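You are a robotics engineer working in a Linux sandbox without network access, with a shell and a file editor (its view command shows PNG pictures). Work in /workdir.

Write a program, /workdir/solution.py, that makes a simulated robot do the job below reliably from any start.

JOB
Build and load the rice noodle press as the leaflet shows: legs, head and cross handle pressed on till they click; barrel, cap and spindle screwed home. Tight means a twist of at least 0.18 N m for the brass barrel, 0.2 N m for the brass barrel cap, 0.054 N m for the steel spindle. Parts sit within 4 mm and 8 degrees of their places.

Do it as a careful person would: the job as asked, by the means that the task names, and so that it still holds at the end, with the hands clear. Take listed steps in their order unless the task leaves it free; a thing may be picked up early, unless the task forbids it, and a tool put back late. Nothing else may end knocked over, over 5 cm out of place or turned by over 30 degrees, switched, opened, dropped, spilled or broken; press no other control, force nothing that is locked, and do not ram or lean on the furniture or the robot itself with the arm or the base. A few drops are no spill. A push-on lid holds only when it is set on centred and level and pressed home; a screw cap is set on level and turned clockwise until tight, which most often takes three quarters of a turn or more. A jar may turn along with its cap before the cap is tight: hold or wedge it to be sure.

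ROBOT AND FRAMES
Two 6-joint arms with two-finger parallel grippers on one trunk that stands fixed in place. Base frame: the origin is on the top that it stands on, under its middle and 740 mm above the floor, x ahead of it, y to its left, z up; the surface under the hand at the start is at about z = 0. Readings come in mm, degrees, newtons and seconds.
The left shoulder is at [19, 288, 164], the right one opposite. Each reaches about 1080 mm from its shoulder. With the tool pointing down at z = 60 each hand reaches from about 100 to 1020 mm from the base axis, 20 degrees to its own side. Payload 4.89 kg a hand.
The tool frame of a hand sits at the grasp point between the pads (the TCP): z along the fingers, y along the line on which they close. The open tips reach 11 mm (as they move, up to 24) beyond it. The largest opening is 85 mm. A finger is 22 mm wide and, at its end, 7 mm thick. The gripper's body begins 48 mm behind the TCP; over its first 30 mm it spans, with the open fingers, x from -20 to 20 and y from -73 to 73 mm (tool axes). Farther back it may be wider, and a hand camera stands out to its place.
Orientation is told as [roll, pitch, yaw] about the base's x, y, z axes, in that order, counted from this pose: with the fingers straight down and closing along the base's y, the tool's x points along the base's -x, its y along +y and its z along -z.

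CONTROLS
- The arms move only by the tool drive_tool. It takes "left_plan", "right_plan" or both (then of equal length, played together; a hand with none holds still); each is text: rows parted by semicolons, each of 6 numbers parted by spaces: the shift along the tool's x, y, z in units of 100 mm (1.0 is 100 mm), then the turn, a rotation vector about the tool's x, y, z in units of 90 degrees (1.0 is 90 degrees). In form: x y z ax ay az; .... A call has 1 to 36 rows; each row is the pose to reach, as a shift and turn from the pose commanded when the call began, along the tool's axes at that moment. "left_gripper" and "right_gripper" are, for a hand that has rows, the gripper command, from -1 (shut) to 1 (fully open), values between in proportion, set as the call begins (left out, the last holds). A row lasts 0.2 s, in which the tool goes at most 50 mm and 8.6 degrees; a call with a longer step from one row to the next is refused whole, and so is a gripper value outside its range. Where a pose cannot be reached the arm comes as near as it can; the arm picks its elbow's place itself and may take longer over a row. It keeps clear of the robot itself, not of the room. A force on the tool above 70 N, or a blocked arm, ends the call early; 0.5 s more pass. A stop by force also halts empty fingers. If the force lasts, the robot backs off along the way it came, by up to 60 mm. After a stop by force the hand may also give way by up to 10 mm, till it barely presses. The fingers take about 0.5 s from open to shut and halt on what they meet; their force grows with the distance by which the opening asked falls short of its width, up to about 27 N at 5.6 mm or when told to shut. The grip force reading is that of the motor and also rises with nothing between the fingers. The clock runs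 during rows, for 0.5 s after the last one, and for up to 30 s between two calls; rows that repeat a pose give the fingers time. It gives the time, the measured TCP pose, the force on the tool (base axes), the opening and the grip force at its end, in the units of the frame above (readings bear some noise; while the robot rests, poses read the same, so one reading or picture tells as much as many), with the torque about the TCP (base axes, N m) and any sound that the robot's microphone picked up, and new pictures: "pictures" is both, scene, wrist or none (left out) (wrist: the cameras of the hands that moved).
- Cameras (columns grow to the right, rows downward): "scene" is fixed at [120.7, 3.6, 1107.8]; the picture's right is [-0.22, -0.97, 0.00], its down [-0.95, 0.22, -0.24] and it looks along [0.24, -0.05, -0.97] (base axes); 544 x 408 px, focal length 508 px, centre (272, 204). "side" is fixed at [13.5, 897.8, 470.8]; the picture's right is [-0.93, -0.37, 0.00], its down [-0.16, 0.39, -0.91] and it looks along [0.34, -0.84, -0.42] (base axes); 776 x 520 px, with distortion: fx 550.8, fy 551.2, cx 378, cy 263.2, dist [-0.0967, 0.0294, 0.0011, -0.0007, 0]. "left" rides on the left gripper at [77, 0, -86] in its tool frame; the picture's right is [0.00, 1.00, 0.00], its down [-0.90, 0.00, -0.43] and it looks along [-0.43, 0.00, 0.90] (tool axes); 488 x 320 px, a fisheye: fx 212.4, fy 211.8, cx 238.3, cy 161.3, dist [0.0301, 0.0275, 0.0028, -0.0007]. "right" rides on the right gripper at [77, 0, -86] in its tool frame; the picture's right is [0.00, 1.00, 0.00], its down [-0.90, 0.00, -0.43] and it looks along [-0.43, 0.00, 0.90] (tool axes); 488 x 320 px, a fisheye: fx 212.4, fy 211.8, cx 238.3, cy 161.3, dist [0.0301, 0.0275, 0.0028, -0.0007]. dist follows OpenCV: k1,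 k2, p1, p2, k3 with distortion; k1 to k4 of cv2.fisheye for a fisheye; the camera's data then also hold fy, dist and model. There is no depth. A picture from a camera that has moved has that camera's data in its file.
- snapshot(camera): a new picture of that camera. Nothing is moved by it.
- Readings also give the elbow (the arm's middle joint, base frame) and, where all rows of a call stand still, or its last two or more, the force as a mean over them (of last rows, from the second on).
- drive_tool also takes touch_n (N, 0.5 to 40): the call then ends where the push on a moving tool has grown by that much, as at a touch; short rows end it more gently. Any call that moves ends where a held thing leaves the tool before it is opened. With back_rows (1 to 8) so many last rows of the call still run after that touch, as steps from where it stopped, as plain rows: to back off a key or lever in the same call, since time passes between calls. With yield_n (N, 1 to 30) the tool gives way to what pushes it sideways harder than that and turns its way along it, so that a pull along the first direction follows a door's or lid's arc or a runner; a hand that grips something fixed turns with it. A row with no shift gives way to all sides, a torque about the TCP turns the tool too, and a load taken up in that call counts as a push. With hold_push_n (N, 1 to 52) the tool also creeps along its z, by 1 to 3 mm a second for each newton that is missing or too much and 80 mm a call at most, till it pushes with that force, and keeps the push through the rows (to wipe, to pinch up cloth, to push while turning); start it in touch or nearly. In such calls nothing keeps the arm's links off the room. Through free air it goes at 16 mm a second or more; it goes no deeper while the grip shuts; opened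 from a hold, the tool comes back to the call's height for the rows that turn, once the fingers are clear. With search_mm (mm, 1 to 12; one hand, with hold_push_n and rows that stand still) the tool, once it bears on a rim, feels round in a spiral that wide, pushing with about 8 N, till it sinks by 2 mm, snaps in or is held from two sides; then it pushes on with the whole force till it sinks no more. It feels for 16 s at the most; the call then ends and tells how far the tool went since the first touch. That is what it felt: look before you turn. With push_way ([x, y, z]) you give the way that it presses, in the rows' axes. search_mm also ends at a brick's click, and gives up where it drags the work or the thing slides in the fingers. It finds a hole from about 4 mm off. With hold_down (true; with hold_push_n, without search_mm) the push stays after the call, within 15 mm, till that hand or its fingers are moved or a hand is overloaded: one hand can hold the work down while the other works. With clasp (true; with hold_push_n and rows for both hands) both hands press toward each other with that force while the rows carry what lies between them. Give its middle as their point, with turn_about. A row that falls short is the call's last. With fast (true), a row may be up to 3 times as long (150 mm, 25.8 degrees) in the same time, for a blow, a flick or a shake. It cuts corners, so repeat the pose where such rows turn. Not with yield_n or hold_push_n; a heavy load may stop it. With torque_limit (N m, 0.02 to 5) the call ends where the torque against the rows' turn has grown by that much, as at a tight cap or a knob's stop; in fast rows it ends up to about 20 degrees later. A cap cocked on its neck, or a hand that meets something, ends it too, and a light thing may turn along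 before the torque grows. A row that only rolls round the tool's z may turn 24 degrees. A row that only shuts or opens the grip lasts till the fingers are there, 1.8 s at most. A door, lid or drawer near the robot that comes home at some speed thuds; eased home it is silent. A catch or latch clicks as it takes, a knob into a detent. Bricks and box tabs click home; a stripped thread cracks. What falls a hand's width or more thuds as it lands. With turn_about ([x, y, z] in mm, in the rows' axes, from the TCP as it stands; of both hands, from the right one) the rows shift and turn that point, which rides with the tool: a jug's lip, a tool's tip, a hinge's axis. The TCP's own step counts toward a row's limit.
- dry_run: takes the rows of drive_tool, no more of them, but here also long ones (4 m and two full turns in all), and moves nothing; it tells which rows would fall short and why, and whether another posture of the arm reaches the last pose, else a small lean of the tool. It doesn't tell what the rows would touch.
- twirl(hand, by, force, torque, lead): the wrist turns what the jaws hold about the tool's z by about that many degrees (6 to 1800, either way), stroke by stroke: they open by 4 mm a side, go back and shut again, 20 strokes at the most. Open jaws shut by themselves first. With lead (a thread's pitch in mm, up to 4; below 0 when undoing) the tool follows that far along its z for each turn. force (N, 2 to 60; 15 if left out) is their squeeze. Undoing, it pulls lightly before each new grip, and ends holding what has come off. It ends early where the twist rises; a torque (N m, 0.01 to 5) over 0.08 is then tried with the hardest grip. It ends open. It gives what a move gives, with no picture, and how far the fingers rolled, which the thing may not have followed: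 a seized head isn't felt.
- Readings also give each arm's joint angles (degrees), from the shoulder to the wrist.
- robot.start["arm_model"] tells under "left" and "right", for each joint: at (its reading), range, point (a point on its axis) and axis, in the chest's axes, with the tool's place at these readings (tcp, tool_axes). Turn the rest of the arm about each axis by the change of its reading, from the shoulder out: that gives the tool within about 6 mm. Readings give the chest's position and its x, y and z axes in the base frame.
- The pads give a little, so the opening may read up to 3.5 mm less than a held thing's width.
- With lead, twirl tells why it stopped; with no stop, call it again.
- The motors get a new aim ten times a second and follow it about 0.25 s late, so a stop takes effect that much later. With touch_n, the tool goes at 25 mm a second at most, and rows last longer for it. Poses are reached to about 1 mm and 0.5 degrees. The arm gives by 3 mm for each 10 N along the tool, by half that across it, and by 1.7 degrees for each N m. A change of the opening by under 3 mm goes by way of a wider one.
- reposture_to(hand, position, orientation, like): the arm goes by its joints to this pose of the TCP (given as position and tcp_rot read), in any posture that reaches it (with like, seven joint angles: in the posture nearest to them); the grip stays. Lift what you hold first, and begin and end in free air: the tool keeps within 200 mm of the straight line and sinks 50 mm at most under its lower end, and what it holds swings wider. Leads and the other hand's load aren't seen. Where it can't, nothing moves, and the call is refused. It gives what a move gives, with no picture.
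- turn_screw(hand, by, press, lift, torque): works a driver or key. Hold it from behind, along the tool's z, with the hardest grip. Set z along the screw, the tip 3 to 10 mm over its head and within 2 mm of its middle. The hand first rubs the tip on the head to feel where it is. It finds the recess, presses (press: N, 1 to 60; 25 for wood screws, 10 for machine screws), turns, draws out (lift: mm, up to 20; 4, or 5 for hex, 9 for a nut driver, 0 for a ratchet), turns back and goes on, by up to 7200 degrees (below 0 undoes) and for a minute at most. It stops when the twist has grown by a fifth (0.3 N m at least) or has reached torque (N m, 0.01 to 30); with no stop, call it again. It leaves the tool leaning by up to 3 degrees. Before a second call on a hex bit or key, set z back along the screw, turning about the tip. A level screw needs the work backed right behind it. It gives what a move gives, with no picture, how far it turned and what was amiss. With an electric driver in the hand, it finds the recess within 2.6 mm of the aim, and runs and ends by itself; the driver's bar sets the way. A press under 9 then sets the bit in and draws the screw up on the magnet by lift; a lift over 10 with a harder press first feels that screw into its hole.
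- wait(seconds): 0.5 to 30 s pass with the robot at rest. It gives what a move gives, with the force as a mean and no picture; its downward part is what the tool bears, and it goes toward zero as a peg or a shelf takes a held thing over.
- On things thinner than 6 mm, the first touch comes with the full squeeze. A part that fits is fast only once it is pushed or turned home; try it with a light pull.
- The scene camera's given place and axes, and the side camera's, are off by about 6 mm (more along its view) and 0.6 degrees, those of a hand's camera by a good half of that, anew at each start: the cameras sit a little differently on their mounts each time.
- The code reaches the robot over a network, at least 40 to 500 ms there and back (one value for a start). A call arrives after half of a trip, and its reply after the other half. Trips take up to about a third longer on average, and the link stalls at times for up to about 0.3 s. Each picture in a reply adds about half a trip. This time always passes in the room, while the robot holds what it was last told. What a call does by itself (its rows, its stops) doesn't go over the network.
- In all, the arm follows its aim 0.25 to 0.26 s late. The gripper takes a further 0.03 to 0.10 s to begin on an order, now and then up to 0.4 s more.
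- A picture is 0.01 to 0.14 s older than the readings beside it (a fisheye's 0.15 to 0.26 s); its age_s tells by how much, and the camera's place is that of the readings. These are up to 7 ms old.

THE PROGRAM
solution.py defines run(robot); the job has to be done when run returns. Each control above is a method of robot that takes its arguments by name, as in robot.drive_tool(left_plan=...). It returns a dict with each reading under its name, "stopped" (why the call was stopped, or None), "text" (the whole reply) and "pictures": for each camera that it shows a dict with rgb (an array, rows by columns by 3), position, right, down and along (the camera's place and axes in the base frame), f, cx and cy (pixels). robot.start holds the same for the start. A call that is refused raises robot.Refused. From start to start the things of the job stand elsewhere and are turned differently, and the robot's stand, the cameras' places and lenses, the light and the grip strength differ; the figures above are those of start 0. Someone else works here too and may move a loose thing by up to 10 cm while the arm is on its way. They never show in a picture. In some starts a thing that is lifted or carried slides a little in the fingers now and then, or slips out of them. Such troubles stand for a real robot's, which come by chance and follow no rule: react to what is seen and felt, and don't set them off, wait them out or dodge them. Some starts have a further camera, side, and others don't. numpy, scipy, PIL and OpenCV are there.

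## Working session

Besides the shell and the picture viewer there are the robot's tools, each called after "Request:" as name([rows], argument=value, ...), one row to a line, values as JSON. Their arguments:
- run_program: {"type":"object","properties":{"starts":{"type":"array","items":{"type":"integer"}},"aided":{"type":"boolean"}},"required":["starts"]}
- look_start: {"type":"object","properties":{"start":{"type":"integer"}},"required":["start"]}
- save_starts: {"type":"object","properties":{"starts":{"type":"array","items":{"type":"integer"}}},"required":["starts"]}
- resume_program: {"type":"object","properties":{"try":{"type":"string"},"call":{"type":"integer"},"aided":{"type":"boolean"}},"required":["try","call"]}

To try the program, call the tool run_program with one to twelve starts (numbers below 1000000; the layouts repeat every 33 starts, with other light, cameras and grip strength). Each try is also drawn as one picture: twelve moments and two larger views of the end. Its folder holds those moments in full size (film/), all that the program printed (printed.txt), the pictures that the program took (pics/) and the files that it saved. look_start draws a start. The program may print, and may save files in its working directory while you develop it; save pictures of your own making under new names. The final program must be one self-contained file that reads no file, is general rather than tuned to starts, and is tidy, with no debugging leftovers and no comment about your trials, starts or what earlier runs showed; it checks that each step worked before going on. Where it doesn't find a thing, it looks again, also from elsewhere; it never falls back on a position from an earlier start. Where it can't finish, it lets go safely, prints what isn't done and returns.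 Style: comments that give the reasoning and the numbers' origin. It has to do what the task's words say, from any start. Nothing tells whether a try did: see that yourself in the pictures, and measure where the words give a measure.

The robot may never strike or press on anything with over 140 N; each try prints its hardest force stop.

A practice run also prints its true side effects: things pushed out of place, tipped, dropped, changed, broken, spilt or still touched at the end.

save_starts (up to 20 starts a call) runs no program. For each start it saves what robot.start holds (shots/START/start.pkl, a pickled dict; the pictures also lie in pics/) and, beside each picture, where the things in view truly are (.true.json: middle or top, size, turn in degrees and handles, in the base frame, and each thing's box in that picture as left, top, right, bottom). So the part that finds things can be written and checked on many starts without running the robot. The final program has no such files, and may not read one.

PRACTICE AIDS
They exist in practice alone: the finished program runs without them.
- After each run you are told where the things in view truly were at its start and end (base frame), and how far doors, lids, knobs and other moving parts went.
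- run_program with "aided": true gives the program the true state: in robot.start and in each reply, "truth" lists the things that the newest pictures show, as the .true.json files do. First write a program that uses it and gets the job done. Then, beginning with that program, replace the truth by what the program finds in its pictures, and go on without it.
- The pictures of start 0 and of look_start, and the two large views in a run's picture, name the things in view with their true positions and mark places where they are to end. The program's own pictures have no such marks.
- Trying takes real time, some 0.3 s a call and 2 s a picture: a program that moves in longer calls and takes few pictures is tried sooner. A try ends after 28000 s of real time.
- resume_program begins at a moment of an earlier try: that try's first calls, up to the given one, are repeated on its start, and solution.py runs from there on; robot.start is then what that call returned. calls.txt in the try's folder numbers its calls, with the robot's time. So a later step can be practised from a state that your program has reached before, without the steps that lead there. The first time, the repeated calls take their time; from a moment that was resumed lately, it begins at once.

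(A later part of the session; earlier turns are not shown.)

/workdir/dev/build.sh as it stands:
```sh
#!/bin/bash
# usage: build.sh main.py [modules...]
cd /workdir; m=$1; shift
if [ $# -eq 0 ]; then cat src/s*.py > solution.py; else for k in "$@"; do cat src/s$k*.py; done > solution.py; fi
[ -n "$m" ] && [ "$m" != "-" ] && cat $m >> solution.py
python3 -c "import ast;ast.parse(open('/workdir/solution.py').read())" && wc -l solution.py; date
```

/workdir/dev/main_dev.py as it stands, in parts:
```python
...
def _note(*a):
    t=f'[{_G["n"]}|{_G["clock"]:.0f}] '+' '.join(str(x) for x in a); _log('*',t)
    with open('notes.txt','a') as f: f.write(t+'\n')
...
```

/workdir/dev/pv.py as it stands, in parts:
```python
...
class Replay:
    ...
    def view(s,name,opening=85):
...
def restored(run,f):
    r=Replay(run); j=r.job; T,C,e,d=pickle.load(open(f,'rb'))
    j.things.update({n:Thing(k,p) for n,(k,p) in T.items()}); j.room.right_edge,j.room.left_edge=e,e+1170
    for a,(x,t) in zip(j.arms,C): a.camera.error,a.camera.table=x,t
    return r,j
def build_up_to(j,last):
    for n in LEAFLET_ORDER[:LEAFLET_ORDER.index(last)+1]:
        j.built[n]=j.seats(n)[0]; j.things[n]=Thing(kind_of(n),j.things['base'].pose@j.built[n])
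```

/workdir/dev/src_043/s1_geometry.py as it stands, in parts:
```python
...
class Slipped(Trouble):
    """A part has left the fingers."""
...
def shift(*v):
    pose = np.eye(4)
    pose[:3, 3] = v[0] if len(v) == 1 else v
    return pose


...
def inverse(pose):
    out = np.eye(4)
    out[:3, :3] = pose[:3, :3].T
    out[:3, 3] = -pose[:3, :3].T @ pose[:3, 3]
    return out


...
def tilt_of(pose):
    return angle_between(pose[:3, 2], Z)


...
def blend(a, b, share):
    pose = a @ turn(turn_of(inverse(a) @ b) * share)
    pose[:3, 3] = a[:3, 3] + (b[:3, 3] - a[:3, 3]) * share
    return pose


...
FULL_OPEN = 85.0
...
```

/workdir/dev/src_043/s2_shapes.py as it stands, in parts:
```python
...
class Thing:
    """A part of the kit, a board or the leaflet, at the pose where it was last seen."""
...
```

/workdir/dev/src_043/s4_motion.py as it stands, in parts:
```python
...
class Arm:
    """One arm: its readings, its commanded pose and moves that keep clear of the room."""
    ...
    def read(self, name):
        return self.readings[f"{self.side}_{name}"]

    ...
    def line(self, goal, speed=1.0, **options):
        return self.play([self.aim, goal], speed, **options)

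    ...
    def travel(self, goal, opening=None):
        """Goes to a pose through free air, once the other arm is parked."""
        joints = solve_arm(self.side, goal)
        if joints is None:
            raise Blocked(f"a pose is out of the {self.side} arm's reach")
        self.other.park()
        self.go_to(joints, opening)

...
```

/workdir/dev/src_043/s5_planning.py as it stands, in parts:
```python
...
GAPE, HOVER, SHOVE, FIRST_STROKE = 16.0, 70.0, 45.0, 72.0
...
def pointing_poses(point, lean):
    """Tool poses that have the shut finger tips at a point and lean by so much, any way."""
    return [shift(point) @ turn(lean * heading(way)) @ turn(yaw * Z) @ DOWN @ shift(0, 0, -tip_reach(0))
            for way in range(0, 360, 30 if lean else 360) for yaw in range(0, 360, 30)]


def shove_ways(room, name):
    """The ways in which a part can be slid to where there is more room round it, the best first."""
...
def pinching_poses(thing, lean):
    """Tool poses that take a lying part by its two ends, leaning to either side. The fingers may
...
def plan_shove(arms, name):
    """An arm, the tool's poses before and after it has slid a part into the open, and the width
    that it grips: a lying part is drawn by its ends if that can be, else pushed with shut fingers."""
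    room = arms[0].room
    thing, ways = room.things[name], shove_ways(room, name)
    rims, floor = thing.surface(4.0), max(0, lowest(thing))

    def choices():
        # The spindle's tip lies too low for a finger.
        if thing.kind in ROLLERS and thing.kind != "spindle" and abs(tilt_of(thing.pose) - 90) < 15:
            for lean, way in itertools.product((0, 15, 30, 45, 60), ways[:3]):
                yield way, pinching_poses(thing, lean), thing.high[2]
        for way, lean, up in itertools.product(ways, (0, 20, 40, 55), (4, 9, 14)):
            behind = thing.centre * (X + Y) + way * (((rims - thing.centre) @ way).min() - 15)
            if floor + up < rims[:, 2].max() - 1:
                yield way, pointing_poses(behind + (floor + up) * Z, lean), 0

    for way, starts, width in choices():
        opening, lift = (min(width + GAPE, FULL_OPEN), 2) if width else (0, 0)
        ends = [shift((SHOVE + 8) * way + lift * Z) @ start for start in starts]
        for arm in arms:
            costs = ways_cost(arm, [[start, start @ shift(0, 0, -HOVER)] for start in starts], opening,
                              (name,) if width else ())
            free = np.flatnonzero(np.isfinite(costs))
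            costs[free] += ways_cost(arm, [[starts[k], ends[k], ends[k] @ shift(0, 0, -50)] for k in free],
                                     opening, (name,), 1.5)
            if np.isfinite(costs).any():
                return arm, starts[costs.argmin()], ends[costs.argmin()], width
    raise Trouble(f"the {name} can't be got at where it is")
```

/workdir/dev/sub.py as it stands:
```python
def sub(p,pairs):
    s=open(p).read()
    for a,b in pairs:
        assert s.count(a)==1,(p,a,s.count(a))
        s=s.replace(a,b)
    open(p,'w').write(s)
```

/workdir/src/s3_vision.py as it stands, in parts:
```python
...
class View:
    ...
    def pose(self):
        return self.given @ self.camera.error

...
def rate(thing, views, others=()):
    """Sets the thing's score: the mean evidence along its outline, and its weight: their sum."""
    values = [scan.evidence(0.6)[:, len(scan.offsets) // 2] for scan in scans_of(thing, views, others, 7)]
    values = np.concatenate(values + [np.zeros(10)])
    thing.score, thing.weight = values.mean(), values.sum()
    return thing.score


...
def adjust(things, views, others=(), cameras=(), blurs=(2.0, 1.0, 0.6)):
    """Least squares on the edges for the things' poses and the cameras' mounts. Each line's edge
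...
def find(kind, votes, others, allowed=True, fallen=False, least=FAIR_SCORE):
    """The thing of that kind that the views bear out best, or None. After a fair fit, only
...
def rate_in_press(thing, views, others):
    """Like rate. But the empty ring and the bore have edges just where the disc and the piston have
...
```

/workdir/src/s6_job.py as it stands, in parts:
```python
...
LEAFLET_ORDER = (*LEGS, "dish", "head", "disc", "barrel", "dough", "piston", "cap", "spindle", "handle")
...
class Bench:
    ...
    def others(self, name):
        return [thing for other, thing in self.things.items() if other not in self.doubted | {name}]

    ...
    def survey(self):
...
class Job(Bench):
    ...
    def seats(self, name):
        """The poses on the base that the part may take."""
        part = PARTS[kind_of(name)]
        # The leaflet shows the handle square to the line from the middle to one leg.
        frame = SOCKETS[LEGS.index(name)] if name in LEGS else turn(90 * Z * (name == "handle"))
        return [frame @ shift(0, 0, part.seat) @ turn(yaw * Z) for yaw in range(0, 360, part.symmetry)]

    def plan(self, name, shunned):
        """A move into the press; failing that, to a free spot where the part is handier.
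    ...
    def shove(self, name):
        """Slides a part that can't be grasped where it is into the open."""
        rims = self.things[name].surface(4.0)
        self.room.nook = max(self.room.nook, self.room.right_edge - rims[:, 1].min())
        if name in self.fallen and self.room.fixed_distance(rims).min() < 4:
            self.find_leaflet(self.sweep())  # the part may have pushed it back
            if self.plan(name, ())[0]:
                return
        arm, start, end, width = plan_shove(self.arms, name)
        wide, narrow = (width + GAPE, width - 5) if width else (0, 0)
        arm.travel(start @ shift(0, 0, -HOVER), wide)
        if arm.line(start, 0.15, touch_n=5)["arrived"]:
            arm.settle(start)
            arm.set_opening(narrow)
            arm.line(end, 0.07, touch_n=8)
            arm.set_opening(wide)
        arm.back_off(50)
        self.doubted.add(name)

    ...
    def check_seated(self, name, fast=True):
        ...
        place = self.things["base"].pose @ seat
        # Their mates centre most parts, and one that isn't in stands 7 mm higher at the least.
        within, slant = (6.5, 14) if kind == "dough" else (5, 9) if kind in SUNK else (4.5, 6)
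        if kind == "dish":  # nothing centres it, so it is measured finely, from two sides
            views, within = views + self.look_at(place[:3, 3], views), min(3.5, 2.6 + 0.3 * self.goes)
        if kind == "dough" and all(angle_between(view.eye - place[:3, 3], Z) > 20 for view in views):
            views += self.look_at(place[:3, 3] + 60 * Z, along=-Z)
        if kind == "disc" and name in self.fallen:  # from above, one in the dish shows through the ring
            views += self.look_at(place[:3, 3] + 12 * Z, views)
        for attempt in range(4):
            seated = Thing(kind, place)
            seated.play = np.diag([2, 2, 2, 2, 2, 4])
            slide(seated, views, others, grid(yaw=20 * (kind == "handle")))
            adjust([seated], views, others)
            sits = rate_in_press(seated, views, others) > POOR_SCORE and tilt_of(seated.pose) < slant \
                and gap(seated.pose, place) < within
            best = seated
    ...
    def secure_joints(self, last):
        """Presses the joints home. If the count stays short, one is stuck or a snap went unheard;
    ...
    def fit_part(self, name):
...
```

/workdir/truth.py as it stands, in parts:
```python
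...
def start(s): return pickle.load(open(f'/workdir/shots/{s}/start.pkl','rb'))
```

```bash
cd /workdir && sed -i 's/views += self.look_at(place\[:3, 3\] + 12 \* Z, views)/views += self.look_at(place[:3, 3], views)/' src/s6_job.py && cat > /tmp/t.py <<'EOF'
exec(open('/workdir/dev/pv.py').read())
r=Replay('043_start1021'); r.survey(); j=r.job; build_up_to(j,'head')
v=r.view(184); place=j.things['base'].pose@j.seats('disc')[0]; others=j.others('disc')
s=Thing('disc',place); s.play=np.diag([2,2,2,2,2,4]); adjust([s],[v],others); print('old',rate(s,[v],others),'new',rate_in_press(s,[v],others))
vs=[v,r.view(196,50),r.view(244,60)]
votes,allowed=j.votes(vs,place[:3,3],165); f=find('disc',votes,others,allowed,True)
print(f and (f.centre,f.score,tilt_of(f.pose)))
if f:
    j.things['disc']=f; j.fallen.add('disc'); t=time.time(); p=j.plan('disc',[]); print(p[0] and (p[0].arm.side,p[0].grasp,p[0].cost),p[1],time.time()-t)
    if not p[0]:
        try: a,s,e,w=plan_shove(j.arms,'disc'); print(a.side,s,e)
        except Trouble as e: print(e)
EOF
time python3 /tmp/t.py; grep -m1 -o '"position": *\[[^]]*\]' runs/043_start1021/pics/000_left.json; ls runs/043_start1021/pics | head -8
```

```text
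leaflet [569.8   2.7 131.9] 0.90 t0 y-5; base [295.2  67.3  10.1] 0.99 t0 y-4; left board [301.6 353.2  12.2] 1.16 t0 y-4; right board [ 284.1 -206.2   17.4] 1.31 t0 y6; leg 1 [385.8 257.2  49.9] 0.68 t0 y-4; leg 2 [390.6 327.2  49.8] 0.60 t0 y-4; leg 3 [395.3 396.9  49.8] 0.60 t0 y-4; disc [ 186.  -125.5   22.6] 0.62 t0 y6; handle [ 284.1 -261.4   26.5] 0.87 t0 y96; head [286.3 503.   23.4] 0.55 t0 y6; dish [491.  367.2   9.3] 1.08 t0 y0; barrel [ 91.8 -70.6  34. ] 1.07 t0 y-0; cap [ 318. -138.   23.] 0.81 t0 y-0; piston [ 184.9 -378.6   13. ] 1.26 t0 y-0; dough [ 398.3 -314.1   29. ] 1.38 t0 y-3; spindle [408.4 -73.4  32. ] 0.84 t0 y-0; set() -535.0
old 0.30871905682140005 new 0.0
(array([348.2,  93.4,  23.5]), 1.1904114048923125, 26.146578221513884)
None False 9.620033979415894
the disc can't be got at where it is
"position": [450.7, 191.1, 349.9]
000_left.json
000_left.png
000_right.json
000_right.png
000_scene.json
000_scene.png
000_side.json
000_side.png
real	0m59.549s
user	1m2.594s
sys	0m0.400s
```

```bash
cd /workdir && sed -n 95,330p src/s4_motion.py; python3 -c "
import pickle,glob
print(open('/workdir/runs/043_start1021/pics/000_left.json').read()[:400])"
```

```text
    def downward(self):
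        return [round(float(v), 4) for v in -self.aim[2, :3]]

    def twist(self, worth):
        """The torque that holds back a clockwise turn. One reading is off by 0.03 N m, so one that
        is worth knowing is taken three times."""
        twists = [self.read("torque")[2]]
        while len(twists) < 3 and np.mean(twists) > max(worth, 0.06):
            twists.append(self.call("wait", seconds=0.5)[f"{self.side}_torque"][2])
        return np.mean(twists)

    def call(self, control, **arguments):
        """Calls a control and keeps its readings. Joints snap as they take and pop as they give,
        so the sounds tell how many of them hold: "clicked"."""
        try:
            reply = getattr(self.robot, control)(**arguments)
        except self.robot.Refused as refusal:
            raise Blocked(f"a call is refused ({refusal})") from refusal
        self.readings.update(reply)
        heard = " ".join(line for line in reply["text"].splitlines() if line.startswith("heard"))
        for sound in re.findall("snap|pop", heard):
            self.readings["clicked"] = max(0, self.readings["clicked"] + (1 if sound == "snap" else -1))
        if self.load:
            self.room.things[self.load].pose = self.pose @ self.hold
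        return reply

    def look(self):
        picture = self.call("snapshot", camera=self.side)["pictures"][self.side]
        spheres = []
        for arm in (self, self.other):
            hand = hand_spheres(arm.opening) + (0, 0, 0, 1.5)
            hand = hand[hand[:, 0] < 50] if arm is self else hand
            centres, radii = link_spheres(chain(arm.side, arm.joints)[1][:6 if arm is self else 9])
            spheres += [np.c_[apply(arm.pose, hand[:, :3]), hand[:, 3]], np.c_[centres[0], radii]]
        return View(picture, self.camera, np.vstack(spheres))

    def look_from(self, pose):
        """A view from the pose, or from as near to it as the arm gets."""
        with contextlib.suppress(Blocked):
            self.travel(pose, None if self.load else FULL_OPEN)
        return self.look()

    def clearance(self, joints, opening=None, skip=(), planning=False):
        """For each row of joints: the slack left over the margins to robot and room, the
        distance to the things, and the height. Plans count on the other arm being parked."""
        tool, links = chain(self.side, joints)
        hand = hand_spheres(self.opening if opening is None else opening)
        if self.load and not planning:
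            load = Thing(self.room.things[self.load].kind, self.hold).surface(14.0)
            hand = np.vstack([hand, np.c_[load, np.ones(len(load))]])
        centres, radii = link_spheres(links[2:])
        carried = np.einsum("nij,kj->nki", tool[:, :3, :3], hand[:, :3]) + tool[:, None, :3, 3]
        centres, radii = np.concatenate([centres, carried], 1), np.r_[radii, hand[:, 3]]
        slack = (self.room.fixed_distance(centres) - radii).min(1) - 12
        for link, margin in OWN_MARGINS.items():
            start, end, radius = links[link]
            count = len(hand) + 5 * (link < 5)  # with the last wrist housing, which ends the links
            apart = capsule_distance(centres[:, -count:], start[:, None], end[:, None], radius)
            slack = np.minimum(slack, (apart - radii[-count:]).min(1) - margin)
        tool, others = chain(self.other.side, PARK if planning else self.other.joints)
        others = [(a[0], b[0], r) for a, b, r in others]
        others.append((apply(tool[0], (0, 0, -80)), apply(tool[0], (0, 0, -30)), 95))
        for start, end, radius in others:
            apart = capsule_distance(centres, start, end, radius) - radii
            slack = np.minimum(slack, apart.min(1) - OTHER_MARGIN)
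        # The larger a sphere, the rougher it stands for the real shape.
        things = self.room.thing_distance(centres, 1.15 * radii - 0.5, (self.load, *skip))
        return slack, things, (centres[..., 2] - radii).min(1)

    def room_at(self, pose):
        """How far the arm would be from touching anything, with the tool at that pose."""
        joints = solve_arm(self.side, pose)
        if joints is None:
            return -np.inf
        slack, things, _ = self.clearance(joints)
        return min(slack[0] + 3, things[0])

    def route(self, goal, opening):
        """Joint angles along a free way to the goal: the shortest through a net of random poses,
        whose links are checked only as they are needed."""
        start = self.joints
        slack, things, height = self.clearance(np.array([start, goal]), opening)
        least = (min(0, slack.min()) - 1, min(25, 0.8 * things.min() - 1),
                 min(SAFE_HEIGHT, height.min() - 2))

        def between(a, b, step):
            return np.linspace(a, b, int(np.abs(b - a).max() / step) + 2)

        def clear(rows):
            return np.all([v >= b for v, b in zip(self.clearance(rows, opening), least)], 0)

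        def free(a, b):
            return all(clear(between(a, b, step)).all() for step in (12, 2))

        if free(start, goal):
            return between(start, goal, 0.5)
        ends = chain(self.side, np.array([start, goal]))[0]
        vias = [solve_arm(self.side, shift(0, 0, up) @ end @ shift(0, 0, -back))
                for end in ends for up, back in ((40, 0), (100, 0), (0, 50), (50, 50), (-150, 0))]
        for k in range(300):
            place = blend(*ends, self.random.uniform())[:3, 3] + 50 * Z
            place = place if k % 2 else (300, place[1], 260)  # the middle of the free room
            vias.append(solve_arm(self.side, tool_pose(place + self.random.normal(0, 70, 3),
                                                       *self.random.normal(0, 14, 2))))
            if vias[-1] is not None:
                vias[-1][5] = start[5] + (goal[5] - start[5]) * self.random.uniform()
        vias = np.array([start] + [via for via in vias if via is not None])
        nodes = np.vstack([start, goal, vias[1:][clear(vias)[1:]][:90]])
        # Long links are seldom free, so they count for more; each corner costs a little too.
        lengths = np.linalg.norm((nodes[:, None] - nodes) * (1, 1, 1, 0.6, 0.6, 0.3), axis=-1)
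        lengths, checked = lengths + lengths ** 2 / 200 + 6, set()
        for _ in range(500):
            before = csgraph.dijkstra(lengths, indices=1, return_predecessors=True)[1]
            if before[0] < 0:
                break
            way = [0]
            while way[-1] != 1:
                way.append(before[way[-1]])
            for a, b in zip(way, way[1:]):
                if (a, b) not in checked and not free(nodes[a], nodes[b]):
                    lengths[a, b] = lengths[b, a] = np.inf
                    break
                checked.add((a, b))
            else:
                return np.vstack([between(nodes[a], nodes[b], 0.5) for a, b in zip(way, way[1:])])
        raise Blocked(f"the {self.side} arm finds no free way")

    def drive(self, poses, opening=None, **options):
        """One call of drive_tool through the poses; keeps track of the commanded pose."""
        steps = [inverse(self.aim) @ pose for pose in poses]
        rows = [np.r_[step[:3, 3] / 100, turn_of(step) / 90] for step in steps]
        options[f"{self.side}_plan"] = "; ".join(" ".join(f"{v:.5f}" for v in r) for r in rows)
        if opening is not None:
            options[f"{self.side}_gripper"] = float(np.clip(opening / FULL_OPEN * 2 - 1, -1, 1))
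        reply = self.call("drive_tool", **options)
        astray = gap(self.pose, poses[-1]) > 7 + 0.3 * np.linalg.norm(self.read("contact_force")) \
            or turn_between(self.pose, poses[-1]) > 3 \
            or "out of reach" in reply["text"]
        reply["arrived"] = not (reply["stopped"] or astray)
        self.aim = poses[-1] if reply["arrived"] and "hold_push_n" not in options else self.pose
        if "left the tool" in reply["text"] and self.load:
            raise Slipped(f"the {self.load} has slipped out of the fingers")
        return reply

    def play(self, path, speed=1.0, pace=1.0, rest=1, opening=None, **options):
        """Drives along a path of poses, easing in and out; pace slows its single steps."""
        steps = [max(gap(a, b) / ROW_MM, turn_between(a, b) / ROW_DEGREES)
                 for a, b in zip(path, path[1:])]
        done = np.r_[0, np.cumsum(np.divide(steps, pace))] + 1e-9 * np.arange(len(path))
        count = 1
        while True:
            k = np.arange(count)
            sizes = speed * np.minimum(1, np.minimum((k + 1) / 3, (count - k) / 4))
            if sizes.sum() >= done[-1]:
                break
            count += 1
        marks = np.interp(np.cumsum(sizes) / sizes.sum() * done[-1], done, np.arange(len(path)))
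        lows = np.minimum(marks.astype(int), len(path) - 2)
        poses = [blend(path[low], path[low + 1], mark - low) for low, mark in zip(lows, marks)]
        poses += poses[-1:] * rest
        while True:
            count = 1  # a call's rows are rotation vectors, so it turns by less than half a turn
            while count < min(ROWS, len(poses)) and turn_between(self.aim, poses[count]) < 170:
                count += 1
            reply = self.drive(poses[:count], opening, **options)
            poses, opening = poses[count:], None
            if not poses or not reply["arrived"]:
                return reply

    def line(self, goal, speed=1.0, **options):
        return self.play([self.aim, goal], speed, **options)

    def roll(self, angle, sink=0.0):
        """Turns the tool about its own z while it goes along it; such rows may turn 24 degrees."""
        calls = int(abs(angle) / 178) + 1
        for _ in range(calls):
            shares = np.linspace(0, 1 / calls, int(abs(angle) / calls / 22) + 2)[1:]
            reply = self.drive([self.aim @ shift(share * sink * Z) @ turn(share * angle * Z)
                                for share in shares])
        return reply

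    def go_to(self, joints, opening=None):
        """Goes to these joint angles through free air; slowly near things, as it cuts corners."""
        widest = self.opening if opening is None else max(opening, self.opening)
        for _ in range(3):
            if self.clearance(self.joints)[1][0] < 0:  # no route can begin in touch with a thing
                self.step_clear(30)
            way = self.route(joints, widest)
            way = way[min(2, len(way) - 1):]
            room = np.repeat(self.clearance(way[::4], widest)[1], 4)[:len(way)]
            pace = np.clip(ndimage.minimum_filter1d(room, 25) / 30, 0.25, 1)
            if self.play([self.aim, *chain(self.side, way)[0]], 1, pace, 2, opening)["arrived"]:
                return
        raise Blocked(f"the {self.side} arm is stopped on its way")

    def travel(self, goal, opening=None):
        """Goes to a pose through free air, once the other arm is parked."""
        joints = solve_arm(self.side, goal)
        if joints is None:
            raise Blocked(f"a pose is out of the {self.side} arm's reach")
        self.other.park()
        self.go_to(joints, opening)

    def park(self):
        if not self.parked:
            self.go_to(PARK)

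    def settle(self, goal, within=0.6):
        """The joints stick by a few mm after a move; small nudges take that out. The height
        matters half as much as the rest."""
        for _ in range(3):
            miss = inverse(self.pose) @ goal
            off = np.linalg.norm((goal - self.pose)[:3, 3] * (1, 1, 0.5))
            if off < within and np.linalg.norm(turn_of(miss)) < 0.6:
                break
            nudge = blend(np.eye(4), miss, 0.7)
            if np.linalg.norm(turn_of(miss)) < 0.45:
                nudge[:3, :3] = np.eye(3)
            self.line(self.aim @ nudge, 0.1, rest=0)

    def set_opening(self, opening):
        return self.drive([self.aim], opening)

    def back_off(self, distance=70.0):
        """Draws the hand back along its fingers, as far as that is free."""
        for share in (1, 0.7, 0.4):
            goal = self.aim @ shift(0, 0, -share * distance)
            if self.room_at(goal) > 0:
                return self.line(goal, 0.4, rest=2)
        return self.line(shift(0, 0, 0.6 * distance) @ self.aim, 0.4, rest=2)

    def step_clear(self, distance):
        """Goes a short way up or aside, to where there is the most room."""
        ways = [Z, *heading(np.arange(0, 360, 45)), *unit(heading(np.arange(0, 360, 45)) + Z)]
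        goals = [shift(distance * way) @ self.aim for way in ways]
        self.line(max(goals, key=self.room_at), 0.2, touch_n=8)
{"position": [450.7, 191.1, 349.9], "right": [-0.0018, 1.0, 0.0], "down": [0.9026, 0.0016, 0.4305], "along": [0.4305, 0.0008, -0.9026], "f": 212.4, "cx": 238.3, "cy": 161.3, "fy": 211.8, "dist": [0.0301, 0.0275, 0.0028, -0.0007], "model": "fisheye", "age_s": 0.214}
```

```bash
cd /workdir && cat > /tmp/e.py <<'EOF'
exec(open('/workdir/dev/sub.py').read())
sub('src/s5_planning.py',[
('''    """An arm, the tool's poses before and after it has slid a part into the open, and the width
    that it grips: a lying part is drawn by its ends if that can be, else pushed with shut fingers."""
''','''    """An arm, the tool's poses before and after it has slid a part into the open, and where it
    touches it: a lying part is drawn by its "ends" if that can be, else pushed at its "side" with
    shut fingers; a flat one with no room behind it is drawn along with the tips on its "top"."""
'''),
('''pinching_poses(thing, lean), thing.high[2]''','''pinching_poses(thing, lean), "ends"'''),
('''                yield way, pointing_poses(behind + (floor + up) * Z, lean), 0

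    for way, starts, width in choices():
        opening, lift = (min(width + GAPE, FULL_OPEN), 2) if width else (0, 0)
''','''                yield way, pointing_poses(behind + (floor + up) * Z, lean), "side"
        if thing.kind in ("disc", "cap") and abs(thing.pose[2, 2]) > 0.75:
            normal = thing.pose[:3, 2] * np.sign(thing.pose[2, 2])
            for way, lean in itertools.product(ways, (0, 15, 30, 45)):
                # Ahead of its middle, so that what it leans on behind bears little of the push.
                ahead = 10 * (thing.kind == "disc") * (way - (way @ normal) * normal)
                yield way, pointing_poses(thing.centre + thing.high[2] / 2 * normal + ahead, lean), "top"

    for way, starts, by in choices():
        opening, lift = (min(thing.high[2] + GAPE, FULL_OPEN), 2) if by == "ends" else (0, 0)
'''),
('''(name,) if width else ())''','''() if by == "side" else (name,))'''),
('''ends[costs.argmin()], width''','''ends[costs.argmin()], by'''),
])
sub('src/s6_job.py',[
('''        arm, start, end, width = plan_shove(self.arms, name)
        wide, narrow = (width + GAPE, width - 5) if width else (0, 0)
        arm.travel(start @ shift(0, 0, -HOVER), wide)
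        if arm.line(start, 0.15, touch_n=5)["arrived"]:
''','''        arm, start, end, by = plan_shove(self.arms, name)
        wide, narrow = self.things[name].high[2] + np.array([GAPE, -5]) if by == "ends" else (0, 0)
        arm.travel(start @ shift(0, 0, -HOVER), wide)
        if by == "top":
            arm.line(shift(0, 0, 12) @ start, 0.15, touch_n=5)
            arm.line(shift(0, 0, -10) @ start, 0.02, touch_n=1.5)
            arm.line(end @ inverse(start) @ arm.aim, 0.035, hold_push_n=3, push_way=arm.downward)
        elif arm.line(start, 0.15, touch_n=5)["arrived"]:
''')])
EOF
python3 /tmp/e.py; grep -n "ROW_MM\b.*=\|ROWS\b.*=" src/s1* src/s4* | head -3; cat > /tmp/t.py <<'EOF'
exec(open('/workdir/dev/pv.py').read())
if not os.path.exists('/tmp/s1021.pkl'):
    r=Replay('043_start1021'); r.survey(); j=r.job; build_up_to(j,'head')
    v=r.view(184); place=j.things['base'].pose@j.seats('disc')[0]; others=j.others('disc')
    votes,allowed=j.votes([v,r.view(196,50),r.view(244,60)],place[:3,3],165); j.things['disc']=find('disc',votes,others,allowed,True)
    pickle.dump(({n:(t.kind,t.pose) for n,t in j.things.items()},[(a.camera.error,a.camera.table) for a in j.arms],j.room.right_edge,0),open('/tmp/s1021.pkl','wb'))
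r,j=restored('043_start1021','/tmp/s1021.pkl'); t=time.time()
print(np.array(shove_ways(j.room,'disc')), j.things['disc'].pose[:3,2])
try: a,s,e,w=plan_shove(j.arms,'disc'); print(a.side,w,s,e[:3,3],time.time()-t)
except Trouble as e: print(e)
EOF
time python3 /tmp/t.py | tail -22
```

```text
src/s4_motion.py:54:ROW_MM, ROW_DEGREES, ROWS = 45.0, 8.0, 36  # just under what one row and one call may hold
leaflet [569.8   2.7 131.9] 0.90 t0 y-5; base [295.2  67.3  10.1] 0.99 t0 y-4; left board [301.6 353.2  12.2] 1.16 t0 y-4; right board [ 284.1 -206.2   17.4] 1.31 t0 y6; leg 1 [385.8 257.2  49.9] 0.68 t0 y-4; leg 2 [390.6 327.2  49.8] 0.60 t0 y-4; leg 3 [395.3 396.9  49.8] 0.60 t0 y-4; disc [ 186.  -125.5   22.6] 0.62 t0 y6; handle [ 284.1 -261.4   26.5] 0.87 t0 y96; head [286.3 503.   23.4] 0.55 t0 y6; dish [491.  367.2   9.3] 1.08 t0 y0; barrel [ 91.8 -70.6  34. ] 1.07 t0 y-0; cap [ 318. -138.   23.] 0.81 t0 y-0; piston [ 184.9 -378.6   13. ] 1.26 t0 y-0; dough [ 398.3 -314.1   29. ] 1.38 t0 y-3; spindle [408.4 -73.4  32. ] 0.84 t0 y-0; set() -535.0
[[ 0.9  0.3  0. ]
 [ 0.5  0.9  0. ]
 [ 0.8  0.6  0. ]
 [ 0.2  1.   0. ]
 [-0.2  1.   0. ]] [0.4 0.2 0.9]
left top [[ -0.5  -0.9  -0.1 360.2]
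 [ -0.8   0.5  -0.2 102. ]
 [  0.3  -0.   -1.   45.7]
 [  0.    0.    0.    1. ]] [410.  120.1  45.7] 12.394724607467651
real	0m46.240s
user	0m49.146s
sys	0m0.441s
```

```bash
cd /workdir && cat > dev/main_drop2.py <<'EOF'


# ---- drops the disc (or another part) over the press
_T={'d':None}
_olddrive=Arm.drive
def _drive(s,poses,opening=None,**o):
    if _T['d'] is None:
        g=np.random.default_rng(int(abs(s.robot.start['left_position'][0]*1000+s.robot.start['right_position'][1]*10)))
        _T['d']=0 if abs(s.robot.start['pictures']['left']['position'][0]-450.7)<.3 else g.uniform(20,65)
        _note('TORTURE',_T['d'])
    if s.load==WHICH and _T['d'] and len(poses)>3:
        b=s.room.things['base'].centre; ds=[np.hypot(*((p@s.hold)[:3,3]-b)[:2]) for p in poses]
        if ds[-1]<_T['d']<ds[0]:
            k=next(i for i,d in enumerate(ds) if d<_T['d']); p=blend(poses[k-1],poses[k],(ds[k-1]-_T['d'])/(ds[k-1]-ds[k])); _T['d']=0
            _olddrive(s,poses[:k]+[p],opening,**o); _olddrive(s,[p],s.width+7); _olddrive(s,poses[k:],0)
            _note('DROPPED',s.load,(p@s.hold)[:3,3],'base',b)
            raise Slipped(f"the {s.load} has slipped out of the fingers")
    return _olddrive(s,poses,opening,**o)
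Arm.drive=_drive
WHICH='disc'
def _short(s):
    s.survey()
    for n in LEAFLET_ORDER:
        s.fit_part(n)
        if n==WHICH: break
        if n=='head': s.secure_joints(False)
_build=_short
EOF
cat dev/main_dev.py dev/main_drop2.py > /tmp/main.py; dev/build.sh /tmp/main.py
```

```text
2402 solution.py
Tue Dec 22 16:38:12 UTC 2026
```

Request:
run_program(starts=[1021,176,177,178], aided=true)

```text
start 1021: the program ran to its end; ended at 419 s after 176 calls; force stops 0; side effects: none; picture: runs/044_start1021/film.png
truly, at the start (base frame, mm): noodle press base middle [296.0, 67.0, 11.0], turned -94.0 degrees; noodle dish middle [491.0, 367.0, 9.0], turned -150.0 degrees; pierced brass disc middle [186.0, -125.0, 23.0], turned -84.0 degrees; rice dough roll middle [399.0, -314.0, 29.0], turned 162.0 degrees; wooden piston middle [186.0, -378.0, 13.0], turned -50.0 degrees; steel leg middle [395.0, 397.0, 50.0], turned -94.0 degrees; steel leg middle [391.0, 327.0, 50.0], turned -94.0 degrees; steel leg middle [386.0, 257.0, 50.0], turned -94.0 degrees; three-armed press head middle [279.0, 487.0, 24.0], turned 156.0 degrees; brass barrel middle [92.0, -70.0, 34.0], turned 158.0 degrees; brass barrel cap middle [319.0, -138.0, 23.0], turned -33.0 degrees; steel spindle middle [409.0, -73.0, 32.0], turned 103.0 degrees; cross handle middle [285.0, -261.0, 27.0], turned -84.0 degrees; noodle press leaflet middle [597.0, 2.0, 133.0], turned -95.0 degrees; press barrel board middle [284.0, -206.0, 17.0], turned -84.0 degrees; press frame board middle [302.0, 353.0, 12.0], turned -94.0 degrees
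truly, at the end (base frame, mm): noodle press base middle [295.0, 68.0, 11.0], turned -95.0 degrees; noodle dish middle [294.0, 68.0, 19.0], turned 177.0 degrees; pierced brass disc middle [295.0, 68.0, 83.0], turned -83.0 degrees; rice dough roll middle [399.0, -314.0, 29.0], turned 162.0 degrees; wooden piston middle [186.0, -378.0, 13.0], turned -50.0 degrees; steel leg middle [255.0, 8.0, 47.0], turned -140.0 degrees; steel leg middle [264.0, 133.0, 47.0], turned -97.0 degrees; steel leg middle [367.0, 62.0, 47.0], turned -108.0 degrees; three-armed press head middle [285.0, 53.0, 85.0], turned 146.0 degrees; brass barrel middle [92.0, -70.0, 34.0], turned 158.0 degrees; brass barrel cap middle [319.0, -138.0, 23.0], turned -33.0 degrees; steel spindle middle [409.0, -73.0, 32.0], turned 103.0 degrees; cross handle middle [285.0, -261.0, 27.0], turned -84.0 degrees

start 176: the program ran to its end; ended at 1658 s after 671 calls; force stops 0; side effects: none; picture: runs/044_start176/film.png
truly, at the start (base frame, mm): noodle press base middle [324.0, -144.0, 11.0], turned -87.0 degrees; noodle dish middle [180.0, 48.0, 15.0], turned 21.0 degrees; pierced brass disc middle [238.0, -300.0, 23.0], turned -90.0 degrees; rice dough roll middle [174.0, -406.0, 18.0], turned -85.0 degrees; wooden piston middle [257.0, -513.0, 25.0], turned -126.0 degrees; steel leg middle [416.0, 224.0, 50.0], turned -84.0 degrees; steel leg middle [423.0, 154.0, 50.0], turned -84.0 degrees; steel leg middle [430.0, 85.0, 50.0], turned -84.0 degrees; three-armed press head middle [199.0, 246.0, 25.0], turned -28.0 degrees; brass barrel middle [446.0, -371.0, 46.0], turned -146.0 degrees; brass barrel cap middle [155.0, -314.0, 11.0], turned -99.0 degrees; steel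 spindle middle [449.0, -285.0, 44.0], turned -156.0 degrees; cross handle middle [323.0, -445.0, 27.0], turned -90.0 degrees; noodle press leaflet middle [611.0, -121.0, 133.0], turned -90.0 degrees; press barrel board middle [328.0, -390.0, 17.0], turned -90.0 degrees; press frame board middle [331.0, 165.0, 12.0], turned -84.0 degrees
truly, at the end (base frame, mm): noodle press base middle [323.0, -144.0, 11.0], turned -87.0 degrees; noodle dish middle [323.0, -143.0, 19.0], turned 53.0 degrees; pierced brass disc middle [439.0, -53.0, 3.0], turned 23.0 degrees; rice dough roll middle [174.0, -406.0, 18.0], turned -85.0 degrees; wooden piston middle [257.0, -513.0, 25.0], turned -126.0 degrees; steel leg middle [291.0, -209.0, 47.0], turned -87.0 degrees; steel leg middle [284.0, -84.0, 47.0], turned -102.0 degrees; steel leg middle [395.0, -140.0, 47.0], turned -87.0 degrees; three-armed press head middle [341.0, -143.0, 85.0], turned -86.0 degrees; brass barrel middle [446.0, -371.0, 46.0], turned -146.0 degrees; brass barrel cap middle [155.0, -314.0, 11.0], turned -99.0 degrees; steel spindle middle [449.0, -285.0, 44.0], turned -156.0 degrees; cross handle middle [323.0, -445.0, 27.0], turned -90.0 degrees
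Not done: the disc could not be picked up. Not yet in the press: disc, barrel, dough, piston, cap, spindle, handle.

start 177: the program ran to its end; ended at 466 s after 216 calls; force stops 0; side effects: none; picture: runs/044_start177/film.png
truly, at the start (base frame, mm): noodle press base middle [300.0, -78.0, 11.0], turned -94.0 degrees; noodle dish middle [280.0, 278.0, 21.0], turned 90.0 degrees; pierced brass disc middle [252.0, -237.0, 23.0], turned -89.0 degrees; rice dough roll middle [337.0, -285.0, 29.0], turned -115.0 degrees; wooden piston middle [219.0, -447.0, 25.0], turned -43.0 degrees; steel leg middle [429.0, 270.0, 50.0], turned -95.0 degrees; steel leg middle [423.0, 200.0, 50.0], turned -95.0 degrees; steel leg middle [417.0, 130.0, 50.0], turned -95.0 degrees; three-armed press head middle [133.0, 205.0, 15.0], turned 91.0 degrees; brass barrel middle [503.0, -340.0, 34.0], turned 66.0 degrees; brass barrel cap middle [156.0, -244.0, 11.0], turned 175.0 degrees; steel spindle middle [341.0, -227.0, 44.0], turned -140.0 degrees; cross handle middle [339.0, -381.0, 27.0], turned -89.0 degrees; noodle press leaflet middle [621.0, -29.0, 133.0], turned -99.0 degrees; press barrel board middle [343.0, -326.0, 17.0], turned -89.0 degrees; press frame board middle [335.0, 228.0, 12.0], turned -95.0 degrees
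truly, at the end (base frame, mm): noodle press base middle [300.0, -78.0, 11.0], turned -94.0 degrees; noodle dish middle [300.0, -77.0, 19.0], turned 85.0 degrees; pierced brass disc middle [300.0, -79.0, 83.0], turned 76.0 degrees; rice dough roll middle [337.0, -285.0, 29.0], turned -115.0 degrees; wooden piston middle [219.0, -447.0, 25.0], turned -43.0 degrees; steel leg middle [259.0, -138.0, 47.0], turned -140.0 degrees; steel leg middle [269.0, -13.0, 47.0], turned -110.0 degrees; steel leg middle [372.0, -84.0, 47.0], turned -95.0 degrees; three-armed press head middle [290.0, -93.0, 85.0], turned 145.0 degrees; brass barrel middle [503.0, -340.0, 34.0], turned 66.0 degrees; brass barrel cap middle [156.0, -244.0, 11.0], turned 175.0 degrees; steel spindle middle [341.0, -227.0, 44.0], turned -140.0 degrees; cross handle middle [339.0, -381.0, 27.0], turned -89.0 degrees

start 178: the program ran to its end; ended at 1925 s after 722 calls; force stops 0; side effects: none; picture: runs/044_start178/film.png
truly, at the start (base frame, mm): noodle press base middle [263.0, 94.0, 11.0], turned -89.0 degrees; noodle dish middle [155.0, 272.0, 21.0], turned 27.0 degrees; pierced brass disc middle [188.0, -100.0, 23.0], turned -90.0 degrees; rice dough roll middle [392.0, -296.0, 29.0], turned 162.0 degrees; wooden piston middle [163.0, -191.0, 25.0], turned -5.0 degrees; steel leg middle [361.0, 413.0, 50.0], turned -89.0 degrees; steel leg middle [363.0, 343.0, 50.0], turned -89.0 degrees; steel leg middle [364.0, 273.0, 50.0], turned -89.0 degrees; three-armed press head middle [214.0, 503.0, 24.0], turned -64.0 degrees; brass barrel middle [458.0, -129.0, 25.0], turned 90.0 degrees; brass barrel cap middle [103.0, 82.0, 11.0], turned 91.0 degrees; steel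 spindle middle [119.0, -137.0, 32.0], turned 105.0 degrees; cross handle middle [273.0, -245.0, 27.0], turned -90.0 degrees; noodle press leaflet middle [594.0, 137.0, 133.0], turned -92.0 degrees; press frame board middle [272.0, 361.0, 12.0], turned -89.0 degrees; press barrel board middle [278.0, -190.0, 17.0], turned -90.0 degrees
truly, at the end (base frame, mm): noodle press base middle [263.0, 94.0, 11.0], turned -89.0 degrees; noodle dish middle [262.0, 93.0, 19.0], turned 1.0 degrees; pierced brass disc middle [409.0, 33.0, 3.0], turned -86.0 degrees; rice dough roll middle [392.0, -296.0, 29.0], turned 162.0 degrees; wooden piston middle [163.0, -191.0, 25.0], turned -5.0 degrees; steel leg middle [228.0, 31.0, 47.0], turned -149.0 degrees; steel leg middle [226.0, 156.0, 47.0], turned -119.0 degrees; steel leg middle [335.0, 95.0, 47.0], turned -104.0 degrees; three-armed press head middle [281.0, 94.0, 85.0], turned -89.0 degrees; brass barrel middle [458.0, -129.0, 25.0], turned 90.0 degrees; brass barrel cap middle [103.0, 82.0, 11.0], turned 91.0 degrees; steel spindle middle [119.0, -137.0, 32.0], turned 105.0 degrees; cross handle middle [273.0, -245.0, 27.0], turned -90.0 degrees
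Not done: the disc could not be picked up. Not yet in the press: disc, barrel, dough, piston, cap, spindle, handle.
```

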